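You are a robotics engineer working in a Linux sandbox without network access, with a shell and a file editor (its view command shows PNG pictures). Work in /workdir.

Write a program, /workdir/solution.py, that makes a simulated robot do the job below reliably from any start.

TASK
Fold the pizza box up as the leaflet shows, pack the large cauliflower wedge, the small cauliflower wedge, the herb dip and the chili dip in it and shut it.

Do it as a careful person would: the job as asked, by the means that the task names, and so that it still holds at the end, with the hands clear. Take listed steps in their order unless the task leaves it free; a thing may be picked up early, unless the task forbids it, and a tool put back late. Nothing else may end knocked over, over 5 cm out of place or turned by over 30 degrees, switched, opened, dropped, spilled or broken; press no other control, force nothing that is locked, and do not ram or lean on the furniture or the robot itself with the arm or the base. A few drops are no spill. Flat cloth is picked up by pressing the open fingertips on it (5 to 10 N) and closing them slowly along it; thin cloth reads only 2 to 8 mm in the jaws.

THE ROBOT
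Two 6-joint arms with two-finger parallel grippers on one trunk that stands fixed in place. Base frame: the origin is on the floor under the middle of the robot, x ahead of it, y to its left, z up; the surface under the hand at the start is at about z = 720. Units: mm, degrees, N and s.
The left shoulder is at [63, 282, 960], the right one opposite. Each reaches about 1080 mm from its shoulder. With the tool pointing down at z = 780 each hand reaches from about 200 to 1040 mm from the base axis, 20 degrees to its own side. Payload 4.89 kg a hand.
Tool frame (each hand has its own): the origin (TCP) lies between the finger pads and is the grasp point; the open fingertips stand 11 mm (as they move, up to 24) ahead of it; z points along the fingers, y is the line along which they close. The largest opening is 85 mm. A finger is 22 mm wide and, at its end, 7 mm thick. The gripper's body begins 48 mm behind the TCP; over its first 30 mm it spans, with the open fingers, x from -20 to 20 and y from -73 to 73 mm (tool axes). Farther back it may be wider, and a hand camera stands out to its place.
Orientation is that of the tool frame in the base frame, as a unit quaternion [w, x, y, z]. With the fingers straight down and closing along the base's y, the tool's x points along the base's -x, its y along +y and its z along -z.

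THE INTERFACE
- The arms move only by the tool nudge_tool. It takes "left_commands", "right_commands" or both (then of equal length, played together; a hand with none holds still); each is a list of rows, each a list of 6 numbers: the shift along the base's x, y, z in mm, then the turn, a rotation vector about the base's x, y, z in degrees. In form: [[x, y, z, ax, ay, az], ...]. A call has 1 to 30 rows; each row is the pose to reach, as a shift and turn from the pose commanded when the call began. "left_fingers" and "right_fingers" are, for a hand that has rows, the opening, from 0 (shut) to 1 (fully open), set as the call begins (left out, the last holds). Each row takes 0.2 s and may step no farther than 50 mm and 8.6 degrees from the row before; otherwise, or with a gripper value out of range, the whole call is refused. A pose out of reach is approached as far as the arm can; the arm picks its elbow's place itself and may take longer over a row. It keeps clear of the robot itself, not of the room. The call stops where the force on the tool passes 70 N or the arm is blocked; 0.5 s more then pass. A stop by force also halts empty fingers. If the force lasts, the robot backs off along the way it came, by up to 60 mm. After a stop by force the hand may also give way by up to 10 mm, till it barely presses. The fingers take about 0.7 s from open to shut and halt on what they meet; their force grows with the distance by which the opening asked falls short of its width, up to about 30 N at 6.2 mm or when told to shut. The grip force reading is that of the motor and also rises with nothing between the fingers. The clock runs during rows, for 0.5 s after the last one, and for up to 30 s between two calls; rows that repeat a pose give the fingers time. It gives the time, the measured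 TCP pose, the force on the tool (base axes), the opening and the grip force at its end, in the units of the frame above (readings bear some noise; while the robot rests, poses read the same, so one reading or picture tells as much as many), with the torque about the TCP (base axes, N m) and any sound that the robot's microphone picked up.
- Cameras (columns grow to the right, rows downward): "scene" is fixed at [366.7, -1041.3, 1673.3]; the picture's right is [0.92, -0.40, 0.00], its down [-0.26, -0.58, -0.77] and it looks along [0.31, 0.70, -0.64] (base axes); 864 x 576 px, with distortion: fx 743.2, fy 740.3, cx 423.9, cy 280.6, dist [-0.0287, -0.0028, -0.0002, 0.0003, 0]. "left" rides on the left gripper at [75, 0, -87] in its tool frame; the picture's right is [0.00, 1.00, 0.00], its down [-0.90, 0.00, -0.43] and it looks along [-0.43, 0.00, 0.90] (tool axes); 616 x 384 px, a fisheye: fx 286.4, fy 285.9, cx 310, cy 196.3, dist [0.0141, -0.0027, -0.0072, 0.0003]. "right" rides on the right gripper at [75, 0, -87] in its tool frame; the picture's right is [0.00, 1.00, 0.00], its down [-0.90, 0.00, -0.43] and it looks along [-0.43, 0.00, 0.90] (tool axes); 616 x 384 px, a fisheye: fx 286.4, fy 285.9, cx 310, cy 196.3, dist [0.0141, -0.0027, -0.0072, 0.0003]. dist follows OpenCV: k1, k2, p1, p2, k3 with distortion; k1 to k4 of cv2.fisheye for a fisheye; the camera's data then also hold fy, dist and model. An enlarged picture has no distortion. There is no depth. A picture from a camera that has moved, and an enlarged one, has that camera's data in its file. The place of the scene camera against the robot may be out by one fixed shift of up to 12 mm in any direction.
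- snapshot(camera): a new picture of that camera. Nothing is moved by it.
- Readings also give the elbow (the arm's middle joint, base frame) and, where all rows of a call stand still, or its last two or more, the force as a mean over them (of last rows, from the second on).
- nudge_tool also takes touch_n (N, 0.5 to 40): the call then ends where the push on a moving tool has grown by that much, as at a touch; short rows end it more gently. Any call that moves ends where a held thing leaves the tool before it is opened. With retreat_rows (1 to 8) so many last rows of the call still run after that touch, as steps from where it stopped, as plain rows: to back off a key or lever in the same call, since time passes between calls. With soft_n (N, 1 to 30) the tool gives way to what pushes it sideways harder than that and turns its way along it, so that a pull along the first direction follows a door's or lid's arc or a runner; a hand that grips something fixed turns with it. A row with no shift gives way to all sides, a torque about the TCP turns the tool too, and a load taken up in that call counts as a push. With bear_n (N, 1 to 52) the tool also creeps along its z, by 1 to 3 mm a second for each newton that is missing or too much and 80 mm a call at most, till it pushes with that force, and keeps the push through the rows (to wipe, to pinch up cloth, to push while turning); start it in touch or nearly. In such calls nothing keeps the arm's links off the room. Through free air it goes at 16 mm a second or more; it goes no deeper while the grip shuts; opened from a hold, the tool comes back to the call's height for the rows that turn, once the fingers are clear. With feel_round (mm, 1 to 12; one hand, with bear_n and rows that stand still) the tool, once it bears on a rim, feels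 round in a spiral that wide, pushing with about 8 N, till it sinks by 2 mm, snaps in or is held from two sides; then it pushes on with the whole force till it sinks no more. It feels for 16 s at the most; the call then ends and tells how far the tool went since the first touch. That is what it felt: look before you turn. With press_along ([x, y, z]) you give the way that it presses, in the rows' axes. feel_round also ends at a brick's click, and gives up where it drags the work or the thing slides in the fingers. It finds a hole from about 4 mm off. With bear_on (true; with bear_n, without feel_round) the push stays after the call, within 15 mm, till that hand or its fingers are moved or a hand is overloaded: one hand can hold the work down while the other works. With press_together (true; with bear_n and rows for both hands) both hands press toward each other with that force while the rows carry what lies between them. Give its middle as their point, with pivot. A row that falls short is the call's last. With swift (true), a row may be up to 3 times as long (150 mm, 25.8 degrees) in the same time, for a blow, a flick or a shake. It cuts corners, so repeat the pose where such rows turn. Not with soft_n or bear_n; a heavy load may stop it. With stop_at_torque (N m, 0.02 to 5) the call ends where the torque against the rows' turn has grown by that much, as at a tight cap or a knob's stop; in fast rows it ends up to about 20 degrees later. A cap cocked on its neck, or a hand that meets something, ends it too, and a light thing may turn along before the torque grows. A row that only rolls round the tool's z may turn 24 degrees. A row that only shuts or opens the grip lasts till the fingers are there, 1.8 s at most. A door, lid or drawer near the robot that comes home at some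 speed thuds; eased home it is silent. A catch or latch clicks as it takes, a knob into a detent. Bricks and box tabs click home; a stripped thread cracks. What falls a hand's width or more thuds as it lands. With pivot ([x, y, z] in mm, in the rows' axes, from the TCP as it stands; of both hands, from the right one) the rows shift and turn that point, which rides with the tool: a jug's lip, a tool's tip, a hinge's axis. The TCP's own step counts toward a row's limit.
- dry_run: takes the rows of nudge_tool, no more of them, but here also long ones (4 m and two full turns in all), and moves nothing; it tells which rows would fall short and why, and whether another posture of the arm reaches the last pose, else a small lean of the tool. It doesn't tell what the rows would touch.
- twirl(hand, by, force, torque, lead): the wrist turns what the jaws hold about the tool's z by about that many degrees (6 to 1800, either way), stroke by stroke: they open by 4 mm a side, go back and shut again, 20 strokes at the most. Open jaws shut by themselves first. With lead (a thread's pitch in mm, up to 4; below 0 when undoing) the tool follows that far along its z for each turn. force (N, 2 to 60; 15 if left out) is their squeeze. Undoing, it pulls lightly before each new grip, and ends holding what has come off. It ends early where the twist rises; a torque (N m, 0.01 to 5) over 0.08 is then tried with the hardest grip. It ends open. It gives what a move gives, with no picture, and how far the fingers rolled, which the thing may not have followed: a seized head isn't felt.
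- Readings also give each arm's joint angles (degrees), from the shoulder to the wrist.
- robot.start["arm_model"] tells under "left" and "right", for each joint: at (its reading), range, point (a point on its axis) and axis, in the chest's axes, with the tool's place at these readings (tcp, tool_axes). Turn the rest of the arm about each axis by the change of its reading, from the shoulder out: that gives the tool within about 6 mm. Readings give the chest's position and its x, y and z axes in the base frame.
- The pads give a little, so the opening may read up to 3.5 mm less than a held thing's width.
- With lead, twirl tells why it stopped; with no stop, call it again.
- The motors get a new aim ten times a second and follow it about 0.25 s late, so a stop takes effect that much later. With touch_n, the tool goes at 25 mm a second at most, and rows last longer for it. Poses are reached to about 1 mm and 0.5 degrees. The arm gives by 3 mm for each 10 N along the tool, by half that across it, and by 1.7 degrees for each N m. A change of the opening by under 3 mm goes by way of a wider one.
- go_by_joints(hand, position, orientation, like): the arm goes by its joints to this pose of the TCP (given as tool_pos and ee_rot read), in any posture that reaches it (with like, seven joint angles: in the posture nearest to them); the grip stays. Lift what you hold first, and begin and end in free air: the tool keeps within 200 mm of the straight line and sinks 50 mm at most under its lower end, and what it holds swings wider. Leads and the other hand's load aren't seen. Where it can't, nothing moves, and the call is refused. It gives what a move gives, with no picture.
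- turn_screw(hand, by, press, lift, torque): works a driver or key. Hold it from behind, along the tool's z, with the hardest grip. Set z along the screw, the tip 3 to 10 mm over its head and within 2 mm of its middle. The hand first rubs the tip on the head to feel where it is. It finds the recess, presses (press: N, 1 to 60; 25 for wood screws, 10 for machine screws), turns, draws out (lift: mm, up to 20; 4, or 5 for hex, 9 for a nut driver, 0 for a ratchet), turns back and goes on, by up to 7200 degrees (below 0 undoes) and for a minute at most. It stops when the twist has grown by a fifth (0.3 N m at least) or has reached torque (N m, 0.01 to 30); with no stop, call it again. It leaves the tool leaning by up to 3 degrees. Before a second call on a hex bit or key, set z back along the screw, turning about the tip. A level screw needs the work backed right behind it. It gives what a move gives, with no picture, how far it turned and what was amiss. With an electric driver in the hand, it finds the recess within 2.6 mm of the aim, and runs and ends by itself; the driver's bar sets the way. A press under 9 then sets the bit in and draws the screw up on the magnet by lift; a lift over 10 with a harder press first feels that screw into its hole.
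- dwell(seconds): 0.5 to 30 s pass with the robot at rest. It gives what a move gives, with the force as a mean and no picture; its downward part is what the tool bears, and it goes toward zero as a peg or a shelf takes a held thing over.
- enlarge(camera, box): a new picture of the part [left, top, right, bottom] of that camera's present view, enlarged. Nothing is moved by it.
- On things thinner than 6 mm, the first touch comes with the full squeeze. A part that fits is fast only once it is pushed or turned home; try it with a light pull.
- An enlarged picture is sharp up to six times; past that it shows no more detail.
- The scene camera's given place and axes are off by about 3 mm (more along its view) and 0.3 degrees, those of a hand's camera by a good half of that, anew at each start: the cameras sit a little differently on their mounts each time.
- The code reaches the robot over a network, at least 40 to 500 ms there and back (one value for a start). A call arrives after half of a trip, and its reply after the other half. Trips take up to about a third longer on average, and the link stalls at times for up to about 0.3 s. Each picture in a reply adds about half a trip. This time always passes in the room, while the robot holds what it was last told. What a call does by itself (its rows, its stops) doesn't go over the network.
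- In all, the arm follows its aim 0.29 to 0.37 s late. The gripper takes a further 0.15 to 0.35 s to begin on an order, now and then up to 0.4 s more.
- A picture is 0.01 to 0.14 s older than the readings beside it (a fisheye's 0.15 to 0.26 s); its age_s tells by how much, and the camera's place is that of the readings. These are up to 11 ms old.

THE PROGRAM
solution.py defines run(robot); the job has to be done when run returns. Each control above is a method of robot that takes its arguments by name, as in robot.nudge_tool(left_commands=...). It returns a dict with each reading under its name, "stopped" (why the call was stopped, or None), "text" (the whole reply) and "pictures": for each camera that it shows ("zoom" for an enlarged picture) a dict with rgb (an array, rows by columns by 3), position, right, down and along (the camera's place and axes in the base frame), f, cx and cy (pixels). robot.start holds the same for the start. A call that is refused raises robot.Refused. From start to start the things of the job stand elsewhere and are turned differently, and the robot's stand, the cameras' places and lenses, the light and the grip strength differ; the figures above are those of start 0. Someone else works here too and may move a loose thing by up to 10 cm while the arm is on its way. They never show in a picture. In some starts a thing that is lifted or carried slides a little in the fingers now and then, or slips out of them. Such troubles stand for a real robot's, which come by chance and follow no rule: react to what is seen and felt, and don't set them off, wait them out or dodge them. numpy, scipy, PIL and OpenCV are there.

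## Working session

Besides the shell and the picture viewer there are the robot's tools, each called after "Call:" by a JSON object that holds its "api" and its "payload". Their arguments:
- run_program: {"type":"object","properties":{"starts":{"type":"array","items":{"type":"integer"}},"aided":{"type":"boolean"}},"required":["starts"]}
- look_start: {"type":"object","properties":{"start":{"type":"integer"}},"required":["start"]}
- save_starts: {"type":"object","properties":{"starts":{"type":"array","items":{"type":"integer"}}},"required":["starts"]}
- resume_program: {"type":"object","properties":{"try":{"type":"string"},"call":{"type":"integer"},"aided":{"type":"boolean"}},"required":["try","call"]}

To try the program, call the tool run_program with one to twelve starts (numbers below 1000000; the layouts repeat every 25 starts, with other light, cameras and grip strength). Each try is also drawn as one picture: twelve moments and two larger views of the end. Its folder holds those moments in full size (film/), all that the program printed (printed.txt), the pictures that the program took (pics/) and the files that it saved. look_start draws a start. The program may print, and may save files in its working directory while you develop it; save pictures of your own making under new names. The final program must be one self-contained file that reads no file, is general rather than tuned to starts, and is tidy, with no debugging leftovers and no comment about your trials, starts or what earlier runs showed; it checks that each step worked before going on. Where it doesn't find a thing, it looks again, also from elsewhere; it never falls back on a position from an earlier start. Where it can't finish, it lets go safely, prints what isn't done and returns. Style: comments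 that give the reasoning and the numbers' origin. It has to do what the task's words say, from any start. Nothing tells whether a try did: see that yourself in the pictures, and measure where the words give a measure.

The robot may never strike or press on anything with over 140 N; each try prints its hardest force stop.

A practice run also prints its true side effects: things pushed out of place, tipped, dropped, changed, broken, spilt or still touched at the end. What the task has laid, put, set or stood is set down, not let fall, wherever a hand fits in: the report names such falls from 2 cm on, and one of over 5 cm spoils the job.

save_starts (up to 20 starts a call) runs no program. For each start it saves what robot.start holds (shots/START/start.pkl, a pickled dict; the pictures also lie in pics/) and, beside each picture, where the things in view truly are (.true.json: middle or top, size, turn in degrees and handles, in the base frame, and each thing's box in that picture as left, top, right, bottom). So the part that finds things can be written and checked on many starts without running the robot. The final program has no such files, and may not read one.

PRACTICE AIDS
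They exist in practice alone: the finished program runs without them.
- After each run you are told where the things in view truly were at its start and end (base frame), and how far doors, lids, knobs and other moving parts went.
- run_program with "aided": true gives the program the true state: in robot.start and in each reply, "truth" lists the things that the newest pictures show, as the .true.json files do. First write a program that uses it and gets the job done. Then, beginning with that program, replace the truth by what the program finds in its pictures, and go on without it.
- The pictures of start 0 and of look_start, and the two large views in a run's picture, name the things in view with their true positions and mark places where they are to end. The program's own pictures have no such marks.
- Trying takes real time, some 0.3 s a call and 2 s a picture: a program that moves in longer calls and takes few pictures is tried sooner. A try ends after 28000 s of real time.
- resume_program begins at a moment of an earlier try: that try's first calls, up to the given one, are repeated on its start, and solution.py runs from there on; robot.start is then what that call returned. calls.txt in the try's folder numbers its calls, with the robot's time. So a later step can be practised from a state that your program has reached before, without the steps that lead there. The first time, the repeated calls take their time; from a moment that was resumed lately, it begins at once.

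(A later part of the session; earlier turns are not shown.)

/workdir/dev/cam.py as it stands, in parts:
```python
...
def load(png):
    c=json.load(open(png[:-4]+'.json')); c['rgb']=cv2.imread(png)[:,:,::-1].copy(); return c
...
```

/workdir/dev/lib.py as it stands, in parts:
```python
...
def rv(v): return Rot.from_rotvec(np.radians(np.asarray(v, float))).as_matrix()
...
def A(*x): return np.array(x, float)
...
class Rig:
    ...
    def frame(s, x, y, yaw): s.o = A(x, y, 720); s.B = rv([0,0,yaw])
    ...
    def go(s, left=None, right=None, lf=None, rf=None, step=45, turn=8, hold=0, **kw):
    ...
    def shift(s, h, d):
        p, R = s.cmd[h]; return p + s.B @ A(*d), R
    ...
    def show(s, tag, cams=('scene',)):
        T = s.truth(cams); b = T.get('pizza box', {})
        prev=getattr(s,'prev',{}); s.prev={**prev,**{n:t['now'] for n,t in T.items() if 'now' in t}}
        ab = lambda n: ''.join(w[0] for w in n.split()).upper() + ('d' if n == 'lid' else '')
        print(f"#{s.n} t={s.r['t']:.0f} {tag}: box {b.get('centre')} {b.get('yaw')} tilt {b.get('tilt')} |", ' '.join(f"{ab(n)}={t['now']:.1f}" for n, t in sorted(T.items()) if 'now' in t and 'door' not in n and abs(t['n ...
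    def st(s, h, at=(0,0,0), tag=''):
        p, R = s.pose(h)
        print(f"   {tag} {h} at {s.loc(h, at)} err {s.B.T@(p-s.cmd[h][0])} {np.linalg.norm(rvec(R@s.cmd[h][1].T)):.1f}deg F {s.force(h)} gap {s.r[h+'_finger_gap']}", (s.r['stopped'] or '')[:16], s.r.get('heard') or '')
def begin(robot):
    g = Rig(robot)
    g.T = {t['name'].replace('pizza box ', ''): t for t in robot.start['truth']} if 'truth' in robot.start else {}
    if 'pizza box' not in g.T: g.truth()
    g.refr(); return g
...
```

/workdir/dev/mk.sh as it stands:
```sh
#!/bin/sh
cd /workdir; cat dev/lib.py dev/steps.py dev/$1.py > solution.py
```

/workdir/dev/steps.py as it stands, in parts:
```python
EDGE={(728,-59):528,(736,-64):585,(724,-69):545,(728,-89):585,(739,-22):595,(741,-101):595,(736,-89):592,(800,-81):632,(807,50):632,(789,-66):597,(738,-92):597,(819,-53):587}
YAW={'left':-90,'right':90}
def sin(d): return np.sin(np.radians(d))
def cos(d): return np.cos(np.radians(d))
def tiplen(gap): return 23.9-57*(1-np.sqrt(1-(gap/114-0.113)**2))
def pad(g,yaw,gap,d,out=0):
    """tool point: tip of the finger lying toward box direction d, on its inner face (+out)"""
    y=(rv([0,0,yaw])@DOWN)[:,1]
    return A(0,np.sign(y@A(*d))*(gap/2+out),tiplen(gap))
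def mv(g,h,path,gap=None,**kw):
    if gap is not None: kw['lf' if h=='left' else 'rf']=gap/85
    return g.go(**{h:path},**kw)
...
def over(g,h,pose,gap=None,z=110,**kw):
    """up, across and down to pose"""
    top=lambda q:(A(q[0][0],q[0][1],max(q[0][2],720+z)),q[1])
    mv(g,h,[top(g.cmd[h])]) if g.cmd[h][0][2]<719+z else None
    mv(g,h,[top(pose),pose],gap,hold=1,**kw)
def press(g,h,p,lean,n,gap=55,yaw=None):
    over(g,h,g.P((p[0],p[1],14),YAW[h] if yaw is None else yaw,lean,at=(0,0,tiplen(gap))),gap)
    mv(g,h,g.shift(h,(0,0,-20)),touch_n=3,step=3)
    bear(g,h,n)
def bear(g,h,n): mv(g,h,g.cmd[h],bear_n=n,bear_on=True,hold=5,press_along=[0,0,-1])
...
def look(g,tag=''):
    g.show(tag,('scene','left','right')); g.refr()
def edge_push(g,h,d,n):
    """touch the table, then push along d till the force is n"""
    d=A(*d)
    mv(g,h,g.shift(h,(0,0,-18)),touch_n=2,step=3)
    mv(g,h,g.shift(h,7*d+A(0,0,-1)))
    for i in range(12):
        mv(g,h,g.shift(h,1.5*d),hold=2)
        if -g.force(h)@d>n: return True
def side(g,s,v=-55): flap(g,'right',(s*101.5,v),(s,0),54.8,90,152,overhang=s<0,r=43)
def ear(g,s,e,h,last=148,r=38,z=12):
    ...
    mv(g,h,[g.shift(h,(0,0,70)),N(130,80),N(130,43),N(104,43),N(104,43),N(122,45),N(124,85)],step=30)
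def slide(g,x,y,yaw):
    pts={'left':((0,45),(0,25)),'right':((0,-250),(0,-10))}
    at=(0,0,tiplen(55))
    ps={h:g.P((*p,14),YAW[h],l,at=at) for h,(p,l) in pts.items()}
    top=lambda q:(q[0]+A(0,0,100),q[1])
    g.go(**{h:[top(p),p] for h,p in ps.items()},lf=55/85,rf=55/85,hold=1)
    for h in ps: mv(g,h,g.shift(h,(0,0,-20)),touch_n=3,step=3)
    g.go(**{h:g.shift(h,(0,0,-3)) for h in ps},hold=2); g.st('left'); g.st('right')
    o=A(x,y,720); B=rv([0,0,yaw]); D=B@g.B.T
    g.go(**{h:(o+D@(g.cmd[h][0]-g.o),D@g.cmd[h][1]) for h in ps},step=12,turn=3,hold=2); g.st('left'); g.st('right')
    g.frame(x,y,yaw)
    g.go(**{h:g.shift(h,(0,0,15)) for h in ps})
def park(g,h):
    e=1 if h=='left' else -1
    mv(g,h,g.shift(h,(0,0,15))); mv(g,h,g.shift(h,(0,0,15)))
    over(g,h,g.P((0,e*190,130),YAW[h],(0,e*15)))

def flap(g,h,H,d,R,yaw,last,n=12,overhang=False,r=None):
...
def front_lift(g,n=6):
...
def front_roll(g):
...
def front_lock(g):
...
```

View /tmp/a.png

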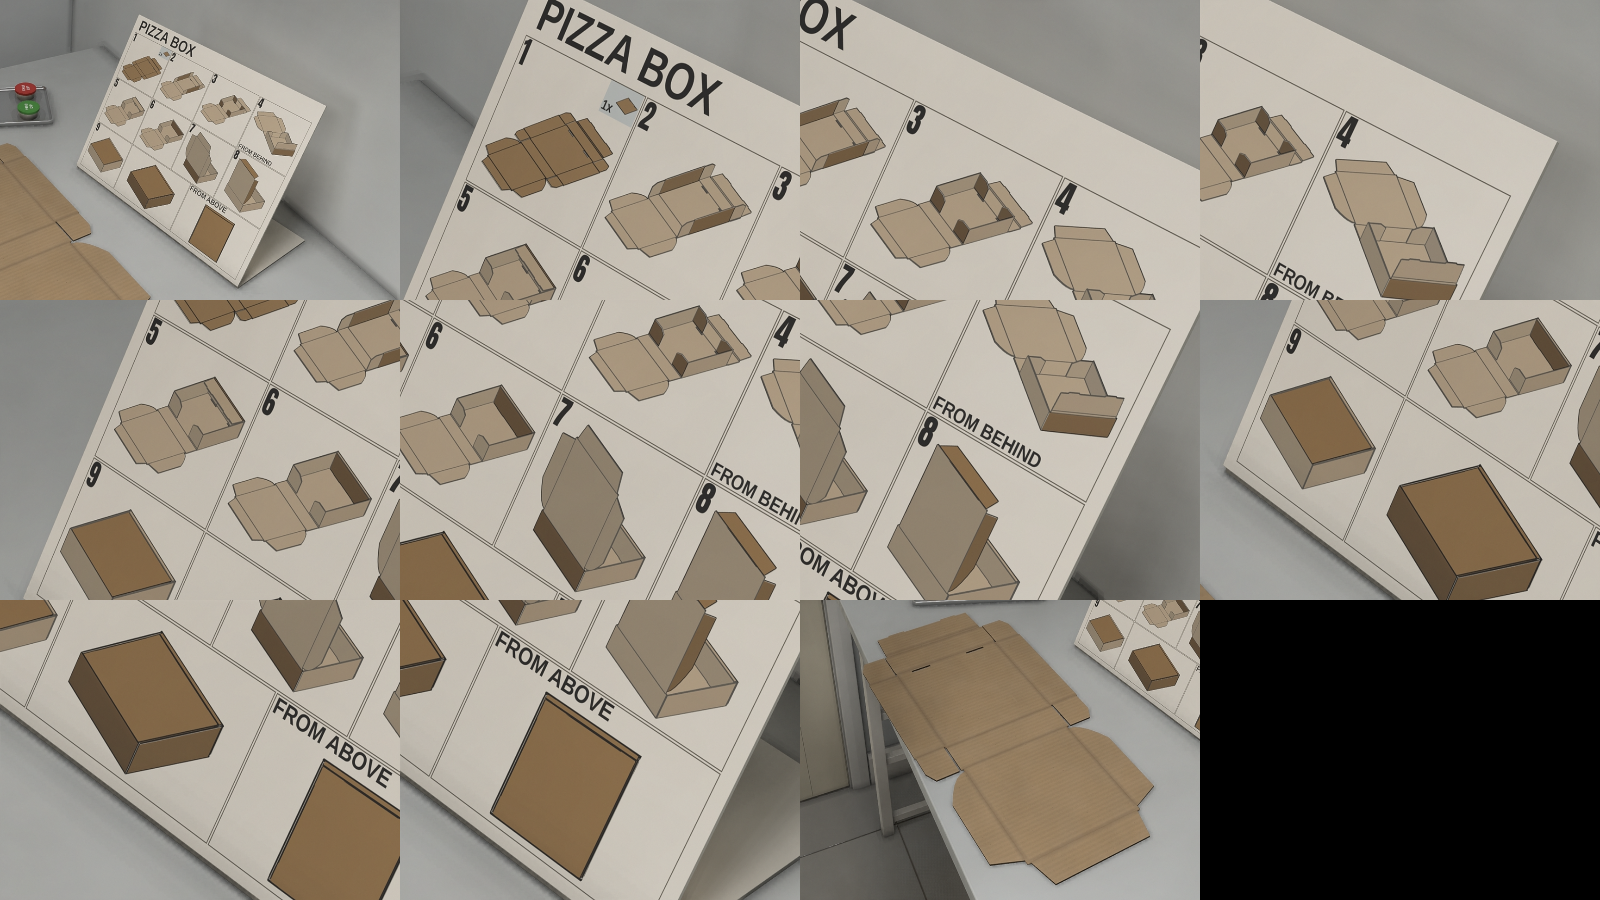

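```bash
cd /workdir
cat >> dev/steps.py <<'EOF'
def lid_up(g,n=6):
    h='right'; at=pad(g,0,85,(0,-1,0)); R=46.5
    P=lambda v,z,lean=3:g.P((0,-v,z),0,(0,-lean),at=at)
    over(g,h,P(418,10),85)
    edge_push(g,h,(0,1,0),n); g.st(h,at)
    a0=-(g.B.T@(g.cmd[h][0]+g.cmd[h][1]@at-g.o))[1]-411
    mv(g,h,[P(364.5+R*cos(t)+a0-0.75*t/8,R*sin(t)-1) for t in range(8,49,8)],hold=6); g.st(h,at); g.show('lift')
    mv(g,h,[P(415,35),P(421,20,35),P(418,6,35),P(402,6,35)],step=20); g.st(h,at); g.show('gap')
    C=lambda t,r,lean:P(106.5+r*cos(t),1.5+r*sin(t),lean)
    mv(g,h,[C(t,r,35) for t,r in ((4,294),(10,292),(20,288),(35,282),(50,276),(65,272),(80,270),(92,268),(103,268))],step=30,hold=5); g.st(h,at); g.show('up')
    mv(g,h,[C(t,r,35) for t,r in ((90,268),(75,270),(60,272),(45,275))],step=30); g.show('back')
    at=pad(g,0,85,(0,1,0))
    mv(g,h,[C(t,r,l) for t,r,l in ((48,265,25),(35,255,12),(22,245,0),(10,240,-4),(2,238,-4))],step=25); g.st(h,at); g.show('down')
    mv(g,h,g.shift(h,(0,0,-12)),touch_n=5,step=3); g.st(h,at); g.show('flat')
def lid_parts(g):
    h='left'
    mv(g,h,g.shift(h,(0,0,20)),step=8); g.show('free')
    press(g,h,(0,-196),(0,25),40); look(g,'held')
    mv(g,'right',g.shift('right',(0,0,30)),step=10)
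    for s in (-1,1): flap(g,'right',(s*97.5,-290),(s,0),47,90,162,overhang=s<0)
    flap(g,'right',(0,-364.5),(0,-1),46.5,0,110)
    mv(g,h,g.shift(h,(0,0,45)),step=6)
EOF
cat > dev/e2.py <<'EOF'
def run(robot):
    g = begin(robot); look(g)
    park(g,'right')
    press(g,'left',(0,45),(0,25),40)
    lid_up(g); lid_parts(g); park(g,'left'); look(g,'end')
    print('done')
EOF
sh dev/mk.sh e2
```

```text
(no output)
```

Call:
{"api": "resume_program", "payload": {"try": "036_start4", "call": 148, "aided": true}}

```text
start 4: the program ran to its end; ended at 458 s after 104 calls; force stops 2, the hardest at 83 N; side effects: none; picture: runs/037_start4/film.png
truly, at the start (base frame, mm): pizza box middle [739.0, -22.0, 721.0], turned -175.0 degrees; large cauliflower wedge middle [879.0, 301.0, 734.0], turned 70.0 degrees; pizza box inside top [739.0, -24.0, 723.0], turned -175.0 degrees; small cauliflower wedge middle [797.0, 332.0, 734.0], turned -110.0 degrees; herb dip middle [955.0, 231.0, 734.0], turned 70.0 degrees; chili dip middle [983.0, 309.0, 734.0], turned 70.0 degrees; door lever middle [489.0, 672.0, 1021.0], turned to -0.0 degrees (shut 0.0, open 40.0); pizza box right back ear middle [622.0, -166.0, 721.0], turned to 0.0 degrees (shut 90.0, open 0.0); pizza box right side middle [610.0, -34.0, 721.0], turned to 0.0 degrees (shut 90.0, open 0.0); pizza box right lid wing middle [645.0, -299.0, 721.0], turned to 0.0 degrees (shut 90.0, open 0.0); pizza box back wall middle [751.0, -156.0, 721.0], turned to -0.0 degrees (shut 90.0, open 0.0); pizza box inner wall middle [721.0, 172.0, 721.0], turned to 0.0 degrees (shut 90.0, open 0.0); pizza box right front ear middle [598.0, 98.0, 721.0], turned to -0.0 degrees (shut 90.0, open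 0.0); pizza box lid middle [763.0, -285.0, 721.0], turned to 0.0 degrees (shut 90.0, open 0.0); pizza box wall top middle [724.0, 142.0, 721.0], turned to -0.0 degrees (shut 90.0, open 0.0); pizza box front wall middle [726.0, 111.0, 721.0], turned to -0.0 degrees (shut 90.0, open 0.0)
truly, at the end (base frame, mm): pizza box middle [731.0, -35.0, 721.0], turned 178.0 degrees; large cauliflower wedge middle [879.0, 301.0, 734.0], turned 70.0 degrees; pizza box inside top [731.0, -37.0, 723.0], turned 178.0 degrees; small cauliflower wedge middle [797.0, 332.0, 734.0], turned -110.0 degrees; herb dip middle [955.0, 231.0, 734.0], turned 70.0 degrees; chili dip middle [983.0, 309.0, 734.0], turned 70.0 degrees; pizza box lid flap middle [716.0, -420.0, 738.0], turned to 24.3 degrees (shut 90.0, open 0.0); pizza box wall top middle [735.0, 69.0, 776.0], turned to 93.0 degrees (shut 90.0, open 0.0); pizza box front wall middle [736.0, 72.0, 749.0], turned to 89.5 degrees (shut 90.0, open 0.0); pizza box inner wall middle [735.0, 65.0, 749.0], turned to 86.2 degrees (shut 90.0, open 0.0); pizza box lid middle [721.0, -298.0, 725.0], turned to 0.7 degrees (shut 90.0, open 0.0); pizza box left front ear middle [808.0, 65.0, 749.0], turned to 89.6 degrees (shut 90.0, open 0.0); pizza box left lid wing middle [839.0, -306.0, 726.0], turned to 1.1 degrees (shut 90.0, open 0.0); pizza box right lid wing middle [602.0, -297.0, 725.0], turned to 0.3 degrees (shut 90.0, open 0.0); pizza box right side middle [630.0, -31.0, 749.0], turned to 89.6 degrees (shut 90.0, open 0.0); pizza box left side middle [833.0, -39.0, 749.0], turned to 89.6 degrees (shut 90.0, open 0.0)
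truly, parts that move: door lever turns from 0 (shut) to 40 (open) degrees: -0 at the start, -0 to -0 on the way, -0 at the end; pizza box right back ear turns from 90 (shut) to 0 (open) degrees: 0 at the start, 0 to 87.9 on the way, 87.6 at the end; pizza box right side turns from 90 (shut) to 0 (open) degrees: 0 at the start, 0 to 89.8 on the way, 89.6 at the end; pizza box right lid wing turns from 90 (shut) to 0 (open) degrees: 0 at the start, 0 to 0.3 on the way, 0.3 at the end; pizza box back wall turns from 90 (shut) to 0 (open) degrees: -0 at the start, -1.6 to 1 on the way, 0.8 at the end; pizza box inner wall turns from 90 (shut) to 0 (open) degrees: 0 at the start, 0 to 121.1 on the way, 86.2 at the end; pizza box right front ear turns from 90 (shut) to 0 (open) degrees: -0 at the start, -0 to 94.4 on the way, 89.6 at the end; pizza box lid turns from 90 (shut) to 0 (open) degrees: 0 at the start, 0 to 13.5 on the way, 0.7 at the end
  right at [   1.6 -401.     3.6] err [ 1.3  0.9 -2.3] 0.5deg F [ 0.4  0.2 -0.8] gap 85.4  
#20 t=314 gap: box [728.0, -51.0, 721.0] -178.0 tilt 0 | LF=23.5
    right at [  0.6 -45.2 262.7] err [0.3 0.9 0.1] 0.5deg F [0.3 0.4 0.6] gap 85.4  
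#22 t=320 up: box [728.0, -51.0, 721.0] -178.0 tilt 0 | Ld=13.5
#24 t=324 back: box [728.0, -51.0, 721.0] -178.0 tilt 0 | LF=24.2
    right at [  -0.6 -344.1    9.6] err [-0.6  0.2 -0.5] 0.5deg F [ 0.2  0.5 -0.1] gap 85.4  
#26 t=327 down: box [728.0, -51.0, 721.0] -178.0 tilt 0 | Ld=2.0
    right at [   0.4 -343.9    2.5] err [0. 0. 0.] 0.0deg F [-1.6 -1.5  2.1] gap 85.6 stopped in row 4 
#28 t=329 flat: box [728.0, -51.0, 721.0] -178.0 tilt 0 | Ld=-0.0
#30 t=331 free: box [728.0, -51.0, 721.0] -178.0 tilt 0 | 
#38 t=341 held: box [728.0, -51.0, 722.0] -178.0 tilt 0 | 
STOP stopped in row 8 (right hand): the force on the tool passed its limit at 83 N (the readings are from after the stop); the commanded pose is now the measured one
    right at [-148.5 -287.7   -2.2] err [0. 0. 0.] 0.0deg F [-3.1  0.1  3.3] gap 85.2 stopped in row 8 
#43 t=352 held: box [729.0, -52.0, 722.0] -178.0 tilt 0 | 
STOP stopped in row 4 (right hand): the force on the tool passed its limit at 78 N (the readings are from after the stop); the commanded pose is now the measured one
#45 t=361 free: box [729.0, -52.0, 722.0] -178.0 tilt 0 | 
    right at [ 127.6 -289.7   -0.4] err [-0.1 -0.   0.7] 0.1deg F [1.5 0.6 2.6] gap 85.2  
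    right at [ 111.4 -289.5   28.8] err [-1.6  0.6 -0.4] 0.1deg F [-0.5 -0.5 -0.1] gap 85.2  
#63 t=390 lift: box [731.0, -46.0, 723.0] 178.0 tilt 1 | LLW=1.2
#65 t=392 gap: box [731.0, -46.0, 723.0] 178.0 tilt 1 | 
    right at [  64.9 -289.2   12.9] err [-0.7  0.9 -0.5] 0.2deg F [-0.9  0.  -0.4] gap 85.2  
#67 t=396 held: box [731.0, -46.0, 723.0] 178.0 tilt 1 | 
#69 t=405 free: box [731.0, -46.0, 723.0] 178.0 tilt 1 | 
    right at [  -1.2 -393.4   -0. ] err [-0.1 -0.6  0.8] 0.2deg F [-0.3 -2.3  3.7] gap 85.2  
    right at [  -0.3 -379.1   29.6] err [-0.2 -1.   0.9] 0.4deg F [ 1.  -3.7  0.9] gap 85.2  
#87 t=433 lift: box [731.0, -35.0, 723.0] 178.0 tilt 1 | Ld=3.7 LF=46.5
#89 t=435 gap: box [731.0, -35.0, 723.0] 178.0 tilt 1 | Ld=0.0 LF=24.3
    right at [   0.3 -354.8   33. ] err [ 0.4 -0.4 -0.3] 0.5deg F [-0.2  0.6  0.5] gap 85.2  
#91 t=439 held: box [731.0, -35.0, 723.0] 178.0 tilt 1 | 
#93 t=448 free: box [731.0, -35.0, 723.0] 178.0 tilt 1 | 
#101 t=458 end: box [731.0, -35.0, 721.0] 178.0 tilt 0 | Ld=0.7
done
```

```bash
cd /workdir; head -9 runs/037_start4/printed.txt; python3 -c "
import json
T=json.load(open('shots/4/pics/000_scene.true.json'))
for t in (T if isinstance(T,list) else T['things']): print(t)
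" | cut -c1-250 | head -30
```

```text
#3 t=280 : box [726.0, -53.0, 722.0] -178.0 tilt 0 | FW=89.5 IW=85.8 LBE=84.9 LFE=89.6 LS=89.8 RBE=87.8 RFE=89.6 RS=89.8 WT=93.4
    right at [  -0.  -411.2   -0. ] err [ 0.6 -1.9  0.7] 0.3deg F [ 0.7 -6.9  3.2] gap 85.7  
    right at [   0.6 -391.5   36.3] err [ 0.6 -1.9  2.1] 0.8deg F [-1.  -9.1  6. ] gap 85.7  
#18 t=311 lift: box [728.0, -51.0, 721.0] -178.0 tilt 0 | LF=50.7
    right at [   1.6 -401.     3.6] err [ 1.3  0.9 -2.3] 0.5deg F [ 0.4  0.2 -0.8] gap 85.4  
#20 t=314 gap: box [728.0, -51.0, 721.0] -178.0 tilt 0 | LF=23.5
    right at [  0.6 -45.2 262.7] err [0.3 0.9 0.1] 0.5deg F [0.3 0.4 0.6] gap 85.4  
#22 t=320 up: box [728.0, -51.0, 721.0] -178.0 tilt 0 | Ld=13.5
#24 t=324 back: box [728.0, -51.0, 721.0] -178.0 tilt 0 | LF=24.2
{'name': 'pizza box', 'centre': [739.0, -22.0, 721.0], 'size': [203.0, 213.0, 3.0], 'yaw': -175.0, 'tilt': 0, 'foot_top_z': [720.0, 723.0], 'box': [299, 267, 458, 364]}
{'name': 'large cauliflower wedge', 'centre': [879.0, 301.0, 734.0], 'size': [107.0, 54.0, 20.0], 'yaw': 70.0, 'tilt': 0, 'foot_top_z': [724.0, 743.0], 'box': [370, 195, 394, 225]}
{'name': 'pizza box inside', 'top': [739.0, -24.0, 723.0], 'size': [176.0, 176.0], 'yaw': -175.0}
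{'name': 'small cauliflower wedge', 'centre': [797.0, 332.0, 734.0], 'size': [84.0, 42.0, 20.0], 'yaw': -110.0, 'tilt': 0, 'foot_top_z': [724.0, 743.0], 'box': [330, 201, 351, 224]}
{'name': 'herb dip', 'centre': [955.0, 231.0, 734.0], 'size': [52.0, 52.0, 21.0], 'yaw': 70.0, 'tilt': 0, 'foot_top_z': [724.0, 745.0], 'box': [415, 207, 440, 226]}
{'name': 'chili dip', 'centre': [983.0, 309.0, 734.0], 'size': [52.0, 52.0, 21.0], 'yaw': 70.0, 'tilt': 0, 'foot_top_z': [724.0, 745.0], 'box': [412, 189, 437, 208]}
{'name': 'door lever', 'centre': [489.0, 672.0, 1021.0], 'handles': [[458.0, 594.0, 1022.0]], 'moves': 'turns', 'axis': [0.0, -1.0, 0.0], 'pivot': [528.0, 652.0, 1020.0], 'now': -0.0, 'shut_open': [0.0, 40.0]}
{'name': 'pizza box right back ear', 'centre': [622.0, -166.0, 721.0], 'handles': [[629.0, -188.0, 721.0]], 'moves': 'turns', 'axis': [-1.0, -0.09, 0.0], 'pivot': [619.0, -137.0, 721.0], 'now': 0.0, 'shut_open': [90.0, 0.0], 'box': [319, 363, 363, 39
{'name': 'pizza box right side', 'centre': [610.0, -34.0, 721.0], 'moves': 'turns', 'axis': [-0.09, 1.0, 0.0], 'pivot': [638.0, -32.0, 721.0], 'now': 0.0, 'shut_open': [90.0, 0.0], 'box': [272, 298, 349, 374]}
{'name': 'pizza box right lid wing', 'centre': [645.0, -299.0, 721.0], 'handles': [[629.0, -313.0, 721.0]], 'moves': 'turns', 'axis': [-0.09, 1.0, 0.0], 'pivot': [666.0, -294.0, 721.0], 'now': 0.0, 'shut_open': [90.0, 0.0], 'box': [357, 385, 431, 470
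{'name': 'pizza box back wall', 'centre': [751.0, -156.0, 721.0], 'moves': 'turns', 'axis': [-1.0, -0.09, 0.0], 'pivot': [748.0, -129.0, 721.0], 'now': -0.0, 'shut_open': [90.0, 0.0], 'box': [350, 326, 475, 385]}
{'name': 'pizza box inner wall', 'centre': [721.0, 172.0, 721.0], 'handles': [[719.0, 191.0, 721.0]], 'moves': 'turns', 'axis': [1.0, 0.09, 0.0], 'pivot': [723.0, 145.0, 721.0], 'now': 0.0, 'shut_open': [90.0, 0.0], 'box': [280, 241, 382, 281]}
{'name': 'pizza box right front ear', 'centre': [598.0, 98.0, 721.0], 'handles': [[600.0, 121.0, 721.0]], 'moves': 'turns', 'axis': [1.0, 0.09, 0.0], 'pivot': [600.0, 69.0, 721.0], 'now': -0.0, 'shut_open': [90.0, 0.0], 'box': [265, 282, 299, 307]}
{'name': 'pizza box lid', 'centre': [763.0, -285.0, 721.0], 'moves': 'turns', 'axis': [-1.0, -0.09, 0.0], 'pivot': [753.0, -183.0, 721.0], 'now': 0.0, 'shut_open': [90.0, 0.0], 'box': [368, 344, 548, 469]}
{'name': 'pizza box wall top', 'centre': [724.0, 142.0, 721.0], 'moves': 'turns', 'axis': [1.0, 0.09, 0.0], 'pivot': [724.0, 139.0, 721.0], 'now': -0.0, 'shut_open': [90.0, 0.0], 'box': [288, 253, 383, 282]}
{'name': 'pizza box front wall', 'centre': [726.0, 111.0, 721.0], 'moves': 'turns', 'axis': [1.0, 0.09, 0.0], 'pivot': [729.0, 84.0, 721.0], 'now': -0.0, 'shut_open': [90.0, 0.0], 'box': [288, 254, 399, 297]}
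```

View /workdir/runs/037_start4/film.png

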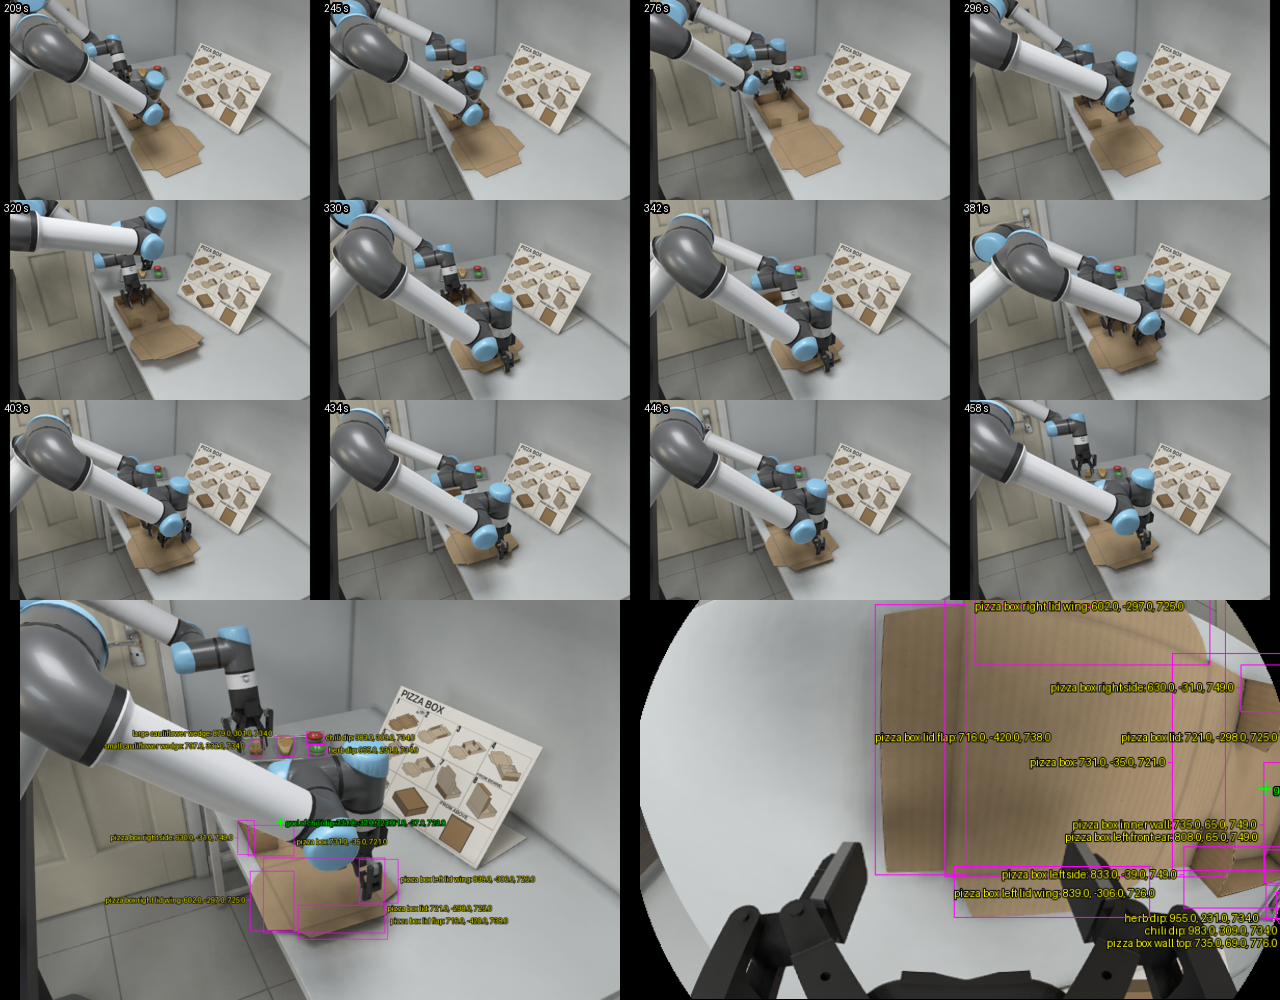

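```bash
cd /workdir; python3 - <<'EOF'
import json,glob,numpy as np
E=[528,585,545,585,595,595,592,632,632,597,597,587]
for k in range(12):
    T={}
    for f in glob.glob(f'shots/{k}/pics/*.true.json'):
        for t in json.load(open(f)): T[t['name']]=t
    b=T['pizza box']; yaw=(b['yaw'])%360-180
    def corners(t,sz=None):
        a=np.radians(t['yaw']); R=np.array([[np.cos(a),-np.sin(a)],[np.sin(a),np.cos(a)]]); s=np.array(t['size'][:2])/2
        return np.array([t['centre'][:2]+R@(s*[i,j]) for i in(-1,1) for j in(-1,1)])
    out=f"{k} edge {E[k]} box {b['centre'][:2]} yaw {yaw:.0f}"
    for n,t in T.items():
        if 'pan' in n or 'tray' in n:
            c=corners(t); i=c[:,1].argmin(); out+=f" | {n} {t['centre'][:2]} yaw {t['yaw']} lowest {c[i].round()} xmin {c[:,0].min():.0f}"
        elif not any(w in n for w in('pizza box','wedge','dip','door')):
            c=corners(t) if 'size' in t else None; out+=f" | {n} {t['centre']} {t.get('yaw')} xmin {c[:,0].min():.0f}" if c is not None else f' | {n}'
    out+=' | '+' '.join(f"{n[:5]}{[int(x) for x in T[n]['centre'][:2]]}{T[n]['yaw']:.0f}" for n in T if 'wedge' in n or 'dip' in n)
    print(out)
EOF
```

```text
Traceback (most recent call last):
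  File "<stdin>", line 6, in <module>
TypeError: string indices must be integers, not 'str'
```

```bash
cd /workdir; cat > dev/lay.py <<'EOF'
import json,glob,numpy as np
E=[528,585,545,585,595,595,592,632,632,597,597,587]
def truth(k):
    T={}
    for f in glob.glob(f'/workdir/shots/{k}/pics/*.true.json'):
        for t in json.load(open(f))['things']: T[t['name']]=t
    return T
def corners(t):
    a=np.radians(t['yaw']); R=np.array([[np.cos(a),-np.sin(a)],[np.sin(a),np.cos(a)]]); s=np.array(t['size'][:2])/2
    return np.array([t['centre'][:2]+R@(s*[i,j]) for i in(-1,1) for j in(-1,1)])
if __name__=='__main__':
  for k in range(12):
    T=truth(k)
    b=T['pizza box']; yaw=(b['yaw'])%360-180
    out=f"{k} edge {E[k]} box {b['centre'][:2]} yaw {yaw:.0f}"
    for n,t in T.items():
        if 'pan' in n or 'tray' in n:
            c=corners(t); i=c[:,1].argmin(); out+=f" | {n} {t['centre'][:2]} yaw {t['yaw']} lowest {c[i].round()} xmin {c[:,0].min():.0f}"
        elif not any(w in n for w in('pizza box','wedge','dip','door')):
            c=corners(t) if 'size' in t else None; out+=f" | {n} {t['centre']} {t.get('yaw')} xmin {c[:,0].min():.0f}" if c is not None else f' | {n}'
    out+=' | '+' '.join(f"{n[:2]}{[int(x) for x in T[n]['centre'][:2]]}{T[n]['yaw']:.0f}" for n in T if 'wedge' in n or 'dip' in n)
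    print(out)
EOF
python3 dev/lay.py
```

```text
0 edge 528 box [728.0, -59.0] yaw -1 | la[940, 280]-74 sm[1025, 302]106 he[837, 293]-74 ch[859, 214]-74
1 edge 585 box [736.0, -64.0] yaw -5 | small sheet pan [770.0, 291.0] yaw -76.0 lowest [648. 181.] xmin 611 | la[775, 293]-76 sm[861, 312]104 he[673, 309]-76 ch[693, 229]-76
2 edge 545 box [724.0, -69.0] yaw 0 | la[861, 253]82 sm[774, 267]-98 he[949, 201]82 ch[961, 282]82
3 edge 585 box [728.0, -89.0] yaw -3 | la[822, 237]-94 sm[910, 229]86 he[730, 283]-94 ch[724, 201]-94
4 edge 595 box [739.0, -22.0] yaw 5 | la[879, 301]70 sm[797, 332]-110 he[955, 231]70 ch[983, 309]70
5 edge 595 box [741.0, -101.0] yaw 4 | small sheet pan [816.0, 223.0] yaw -95.0 lowest [954. 133.] xmin 665 | la[821, 223]-95 sm[909, 215]85 he[730, 271]-95 ch[723, 189]-95
6 edge 592 box [736.0, -89.0] yaw -7 | la[830, 229]-89 sm[918, 229]91 he[734, 267]-89 ch[736, 185]-89
7 edge 632 box [800.0, -81.0] yaw -16 | la[888, 281]-76 sm[974, 300]104 he[786, 297]-76 ch[805, 217]-76
8 edge 632 box [807.0, 50.0] yaw -16 | small sheet pan [880.0, 364.0] yaw 87.0 lowest [1021.  279.] xmin 731 | la[875, 363]87 sm[787, 369]-93 he[968, 319]87 ch[972, 400]87
9 edge 597 box [789.0, -66.0] yaw 0 | small sheet pan [772.0, 267.0] yaw -93.0 lowest [913. 182.] xmin 623 | la[777, 268]-93 sm[864, 261]87 he[684, 312]-93 ch[680, 230]-93
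10 edge 597 box [738.0, -92.0] yaw 10 | small sheet pan [825.0, 284.0] yaw -71.0 lowest [713. 164.] xmin 663 | la[829, 287]-71 sm[913, 313]109 he[726, 294]-71 ch[752, 216]-71
11 edge 587 box [819.0, -53.0] yaw -11 | small sheet pan [820.0, 291.0] yaw -96.0 lowest [956. 199.] xmin 668 | la[825, 292]-96 sm[912, 280]84 he[735, 342]-96 ch[726, 261]-96
```

```bash
cd /workdir; sed -n '166,172p' runs/037_start4/calls.txt; cat > dev/e2.py <<'EOF'
def run(robot):
    g = begin(robot); look(g); bear(g,'left',40)
    h='right'; at=pad(g,0,85,(0,-1,0))
    P=lambda v,z,lean=3:g.P((0,-v,z),0,(0,-lean),at=at)
    C=lambda t,r,lean:P(106.5+r*cos(t),1.5+r*sin(t),lean)
    for t,r,l in ((3,296,45),(6,294,55),(10,290,60),(15,285,60),(22,280,60),(35,275,55),(50,272,45),(65,270,38),(80,270,35),(92,268,35),(103,268,35)):
        mv(g,h,C(t,r,l),step=30); g.st(h,at); g.show(t)
    print('done')
EOF
sh dev/mk.sh e2
```

```text
166 311.4 s snapshot
167 313.9 s nudge_tool
168 314.1 s snapshot
169 320.2 s nudge_tool
170 320.4 s snapshot
171 323.8 s nudge_tool
172 324.0 s snapshot
```

Call:
{"api": "resume_program", "payload": {"try": "037_start4", "call": 168, "aided": true}}

```text
start 4: the program ran to its end; ended at 335 s after 26 calls; force stops 0; side effects: pizza box is still touched; pizza box flap is still touched; picture: runs/038_start4/film.png
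truly, at the start (base frame, mm): pizza box middle [739.0, -22.0, 721.0], turned -175.0 degrees; large cauliflower wedge middle [879.0, 301.0, 734.0], turned 70.0 degrees; pizza box inside top [739.0, -24.0, 723.0], turned -175.0 degrees; small cauliflower wedge middle [797.0, 332.0, 734.0], turned -110.0 degrees; herb dip middle [955.0, 231.0, 734.0], turned 70.0 degrees; chili dip middle [983.0, 309.0, 734.0], turned 70.0 degrees; door lever middle [489.0, 672.0, 1021.0], turned to -0.0 degrees (shut 0.0, open 40.0); pizza box right back ear middle [622.0, -166.0, 721.0], turned to 0.0 degrees (shut 90.0, open 0.0); pizza box right side middle [610.0, -34.0, 721.0], turned to 0.0 degrees (shut 90.0, open 0.0); pizza box right lid wing middle [645.0, -299.0, 721.0], turned to 0.0 degrees (shut 90.0, open 0.0); pizza box back wall middle [751.0, -156.0, 721.0], turned to -0.0 degrees (shut 90.0, open 0.0); pizza box inner wall middle [721.0, 172.0, 721.0], turned to 0.0 degrees (shut 90.0, open 0.0); pizza box right front ear middle [598.0, 98.0, 721.0], turned to -0.0 degrees (shut 90.0, open 0.0); pizza box lid middle [763.0, -285.0, 721.0], turned to 0.0 degrees (shut 90.0, open 0.0); pizza box wall top middle [724.0, 142.0, 721.0], turned to -0.0 degrees (shut 90.0, open 0.0); pizza box front wall middle [726.0, 111.0, 721.0], turned to -0.0 degrees (shut 90.0, open 0.0)
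truly, at the end (base frame, mm): pizza box middle [728.0, -51.0, 721.0], turned -178.0 degrees; large cauliflower wedge middle [879.0, 301.0, 734.0], turned 70.0 degrees; herb dip middle [955.0, 231.0, 734.0], turned 70.0 degrees; chili dip middle [983.0, 309.0, 734.0], turned 70.0 degrees; pizza box lid flap middle [730.0, -96.0, 984.0], turned to 26.7 degrees (shut 90.0, open 0.0); pizza box inner wall middle [725.0, 48.0, 749.0], turned to 86.0 degrees (shut 90.0, open 0.0); pizza box front wall middle [725.0, 56.0, 749.0], turned to 89.5 degrees (shut 90.0, open 0.0); pizza box wall top middle [725.0, 52.0, 776.0], turned to 93.3 degrees (shut 90.0, open 0.0); pizza box right side middle [627.0, -54.0, 749.0], turned to 89.8 degrees (shut 90.0, open 0.0); pizza box left side middle [830.0, -48.0, 749.0], turned to 89.7 degrees (shut 90.0, open 0.0); pizza box lid middle [731.0, -143.0, 871.0], turned to 33.8 degrees (shut 90.0, open 0.0); pizza box back wall middle [732.0, -166.0, 748.0], turned to 73.7 degrees (shut 90.0, open 0.0); pizza box right back ear middle [659.0, -157.0, 749.0], turned to 88.6 degrees (shut 90.0, open 0.0); pizza box left back ear middle [804.0, -153.0, 749.0], turned to 88.6 degrees (shut 90.0, open 0.0); pizza box right lid wing middle [612.0, -145.0, 875.0], turned to 0.2 degrees (shut 90.0, open 0.0); pizza box left lid wing middle [850.0, -138.0, 875.0], turned to 0.1 degrees (shut 90.0, open 0.0)
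truly, parts that move: door lever turns from 0 (shut) to 40 (open) degrees: -0 at the start, -0 to -0 on the way, -0 at the end; pizza box right back ear turns from 90 (shut) to 0 (open) degrees: 0 at the start, 0 to 88.6 on the way, 88.6 at the end; pizza box right side turns from 90 (shut) to 0 (open) degrees: 0 at the start, 0 to 89.8 on the way, 89.8 at the end; pizza box right lid wing turns from 90 (shut) to 0 (open) degrees: 0 at the start, 0 to 0.2 on the way, 0.2 at the end; pizza box back wall turns from 90 (shut) to 0 (open) degrees: -0 at the start, -0.1 to 73.7 on the way, 73.7 at the end; pizza box inner wall turns from 90 (shut) to 0 (open) degrees: 0 at the start, 0 to 86 on the way, 86 at the end; pizza box right front ear turns from 90 (shut) to 0 (open) degrees: -0 at the start, -0 to 89.6 on the way, 89.6 at the end; pizza box lid turns from 90 (shut) to 0 (open) degrees: 0 at the start, 0 to 33.9 on the way, 33.8 at the end
#3 t=314 : box [728.0, -51.0, 721.0] -178.0 tilt 0 | FW=89.5 IW=85.9 LFE=89.6 LS=89.8 LF=23.5 RBE=87.8 RFE=89.6 RS=89.8 WT=93.3
    right at [  -0.6 -402.5   19.5] err [-0.4 -0.3  2.4] 0.3deg F [-0.  -0.7 -1. ] gap 85.0  
#6 t=318 3: box [728.0, -51.0, 721.0] -178.0 tilt 0 | Ld=0.8
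    right at [  -1.6 -399.4   34.6] err [-1.5 -0.3  2.3] 0.3deg F [ 0.8 -0.3  0.4] gap 85.0  
#8 t=320 6: box [728.0, -51.0, 721.0] -178.0 tilt 0 | LBE=84.9 Ld=2.2 LF=24.3
    right at [  -0.9 -392.5   53.3] err [-0.9 -0.1  1.3] 0.4deg F [-0.2 -0.3 -0.3] gap 85.0  
#10 t=321 10: box [728.0, -51.0, 721.0] -178.0 tilt 0 | Ld=4.1
    right at [  -0.4 -382.6   75.4] err [-0.2 -0.6  0.1] 0.4deg F [-0.5 -1.2 -1.1] gap 85.0  
#12 t=323 15: box [728.0, -51.0, 721.0] -178.0 tilt 0 | Ld=6.8 LF=26.1
    right at [  -0.7 -367.7  106.5] err [-0.5 -1.4  0.1] 0.4deg F [-1.2 -2.3 -0.6] gap 85.0  
#14 t=324 22: box [728.0, -51.0, 721.0] -178.0 tilt 0 | Ld=10.7
    right at [  -2.1 -331.8  160.3] err [-2.   0.1  1. ] 0.3deg F [ 0.8 -1.6 -0.1] gap 85.0  
#16 t=326 35: box [728.0, -51.0, 721.0] -178.0 tilt 0 | Ld=16.4
    right at [  -1.1 -281.1  210.5] err [-1.   0.3  0.6] 0.2deg F [-0.5 -0.3 -0.7] gap 85.0  
#18 t=328 50: box [728.0, -51.0, 721.0] -178.0 tilt 0 | BW=30.5 Ld=22.2
    right at [  -0.4 -220.   249.5] err [-0.2  0.6  3.2] 0.2deg F [ 0.4 -0.1  0.7] gap 85.0  
#20 t=330 65: box [728.0, -51.0, 721.0] -178.0 tilt 0 | BW=41.5 LBE=86.2 Ld=27.1
    right at [  -2.6 -153.7  269.7] err [-2.5 -0.2  2.2] 0.3deg F [ 0.6 -1.1  0.4] gap 85.0  
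#22 t=331 80: box [728.0, -51.0, 721.0] -178.0 tilt 0 | LBE=87.3 Ld=30.2
    right at [ -1.2 -98.4 271. ] err [-1.  -1.   1.5] 0.4deg F [ 0.7 -0.2  0.4] gap 85.0  
#24 t=333 92: box [728.0, -51.0, 721.0] -178.0 tilt 0 | BW=62.8 LBE=87.9 Ld=33.5
    right at [ -2.6 -46.6 264.1] err [-2.4 -0.2  1.3] 0.4deg F [-0.3  0.3  0.2] gap 85.0  
#26 t=335 103: box [728.0, -51.0, 721.0] -178.0 tilt 0 | BW=73.7 LBE=88.6 RBE=88.6
done
```

```bash
cd /workdir
sed -n '/^def run/,$p' runs/025_start4/solution.py; sed -n '/^def run/,$p' runs/016_start4/solution.py; head -12 runs/016_start4/printed.txt
```

```text
def run(robot):
    g = begin(robot); look(g)
    bear(g,'left',40)
    side(g,-1)
    side(g,1); look(g,'far')
    ear(g,-1,-1,'right')
    ear(g,1,-1,'right'); look(g,'ear')
    park(g,'left'); press(g,'right',(0,-40),(0,-25),40); look(g)
    ear(g,-1,1,'left')
    ear(g,1,1,'left'); look(g,'ear')
    front_lift(g); look(g)
    front_roll(g); look(g,'end')
    print('done')
def run(robot):
    g = begin(robot)
    ed=EDGE[(int(g.o[0]),int(g.o[1]))]
    slide(g,ed+115,g.o[1]-40,0); look(g,'slide')
    press(g,'left',(0,45),(0,25),40); look(g,'drag')
    side(g,-1)
    side(g,1); look(g,'far')
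    ear(g,-1,-1,'right',9)
    ear(g,1,-1,'right',9); look(g,'ear')
    park(g,'left'); press(g,'right',(0,-40),(0,-25),30); look(g)
    ear(g,-1,1,'left',17)
    ear(g,1,1,'left',17); look(g,'ear')
    print('done')
    left at [-0.5 53.2 25.5] err [-0.7  0.5  3. ] 0.1deg F [-1.7 -0.8  5.3] gap 55.3  
    right at [  -2.  -254.8   24. ] err [0.2 0.1 2.7] 0.2deg F [-1.2  0.9  5.1] gap 55.6  
    left at [-27.7  17.   25.1] err [-0.2  1.7  2.6] 0.3deg F [1.4 3.  9. ] gap 56.3  
    right at [ -56.8 -291.    24.1] err [0.  0.1 2.8] 0.4deg F [1.4 1.4 5.4] gap 56.0  
#9 t=12 slide: box [723.0, -55.0, 722.0] -178.0 tilt 0 | 
#16 t=21 drag: box [723.0, -55.0, 721.0] -178.0 tilt 0 | 
    right at [-77.2 -56.1  35.1] err [-1.5 -1.  -0.3] 0.5deg F [-4.9  1.2 -0.2] gap 85.4  
#20 t=31 side: box [725.0, -55.0, 721.0] -177.0 tilt 0 | RS=122.7
    right at [157.7 -55.8   0.2] err [ 3.6 -1.   0.8] 0.5deg F [12.5 -0.2  1.3] gap 85.7  
    right at [ 76.2 -55.2  36.2] err [ 0.6 -0.2  0.9] 0.4deg F [ 3.1 -1.1  2.4] gap 85.1  
#29 t=46 side: box [724.0, -55.0, 721.0] -178.0 tilt 0 | LS=127.2 RS=63.1
#33 t=48 far: box [724.0, -55.0, 721.0] -178.0 tilt 0 | LS=65.3 RS=63.1
```

```bash
cd /workdir; python3 - <<'EOF'
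s=open('dev/steps.py').read()
i=s.index('def slide('); j=s.index('def park(')
s=s[:i]+'''def slide(g,x,y,yaw,depth=7):
    pts={'left':((0,45),(0,20)),'right':((0,-250),(0,-10))}
    at=(0,0,tiplen(55))
    ps={h:g.P((*p,14),YAW[h],l,at=at) for h,(p,l) in pts.items()}
    top=lambda q:(q[0]+A(0,0,40),q[1])
    g.go(**{h:[top(p),p] for h,p in ps.items()},lf=55/85,rf=55/85,hold=1)
    for h in ps: mv(g,h,g.shift(h,(0,0,-20)),touch_n=3,step=3)
    g.go(**{h:g.shift(h,(0,0,-depth)) for h in ps},hold=2); g.st('left'); g.st('right')
    o=A(x,y,720); B=rv([0,0,yaw]); D=B@g.B.T
    g.go(**{h:(o+D@(g.cmd[h][0]-g.o),D@g.cmd[h][1]) for h in ps},step=12,turn=3,hold=2); g.st('left'); g.st('right')
    g.frame(x,y,yaw)
    g.go(**{h:g.shift(h,(0,0,40)) for h in ps})
'''+s[j:]
s=s.replace("((4,294),(10,292),(20,288),(35,282),(50,276),(65,272),(80,270),(92,268),(103,268))]","XX]")
s=s.replace("[C(t,r,35) for t,r in XX]","[C(*x) for x in ((3,296,45),(6,294,55),(10,290,60),(15,285,60),(22,280,60),(35,275,55),(50,272,45),(65,270,38),(80,270,35),(92,268,35),(103,266,30),(116,262,25))]")
s=s.replace("((90,268),(75,270),(60,272),(45,275))","((103,264),(90,268),(75,270),(60,272),(45,275))")
s=s.replace("flap(g,'right',(s*97.5,-290)","flap(g,'right',(s*97.5,-275)")
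open('dev/steps.py','w').write(s)
EOF
cat > dev/e1.py <<'EOF'
def run(robot):
    g = begin(robot)
    ed=EDGE[(int(g.o[0]),int(g.o[1]))]
    x,y=min(ed+115,max(ed+80,690)),np.clip(g.o[1]-30,-135,-45); print('target',x,y)
    for i in range(3):
        slide(g,x,y,0); look(g,'slide')
        if abs(g.o[0]-x)<6 and abs(g.o[1]-y)<12 and abs(g.B[1,0])<0.04: break
    press(g,'left',(0,45),(0,25),40); look(g,'drag')
    side(g,-1)
    side(g,1); look(g,'far')
    ear(g,-1,-1,'right')
    ear(g,1,-1,'right'); look(g,'ear')
    park(g,'left'); press(g,'right',(0,-40),(0,-25),40); look(g)
    ear(g,-1,1,'left')
    ear(g,1,1,'left'); look(g,'ear')
    front_lift(g); look(g)
    front_roll(g); front_lock(g); look(g,'locked')
    park(g,'right')
    press(g,'left',(0,45),(0,25),40); look(g)
    lid_up(g); lid_parts(g); park(g,'left'); look(g,'end')
    print('.'*2400); print('done')
EOF
sh dev/mk.sh e1
```

```text
(no output)
```

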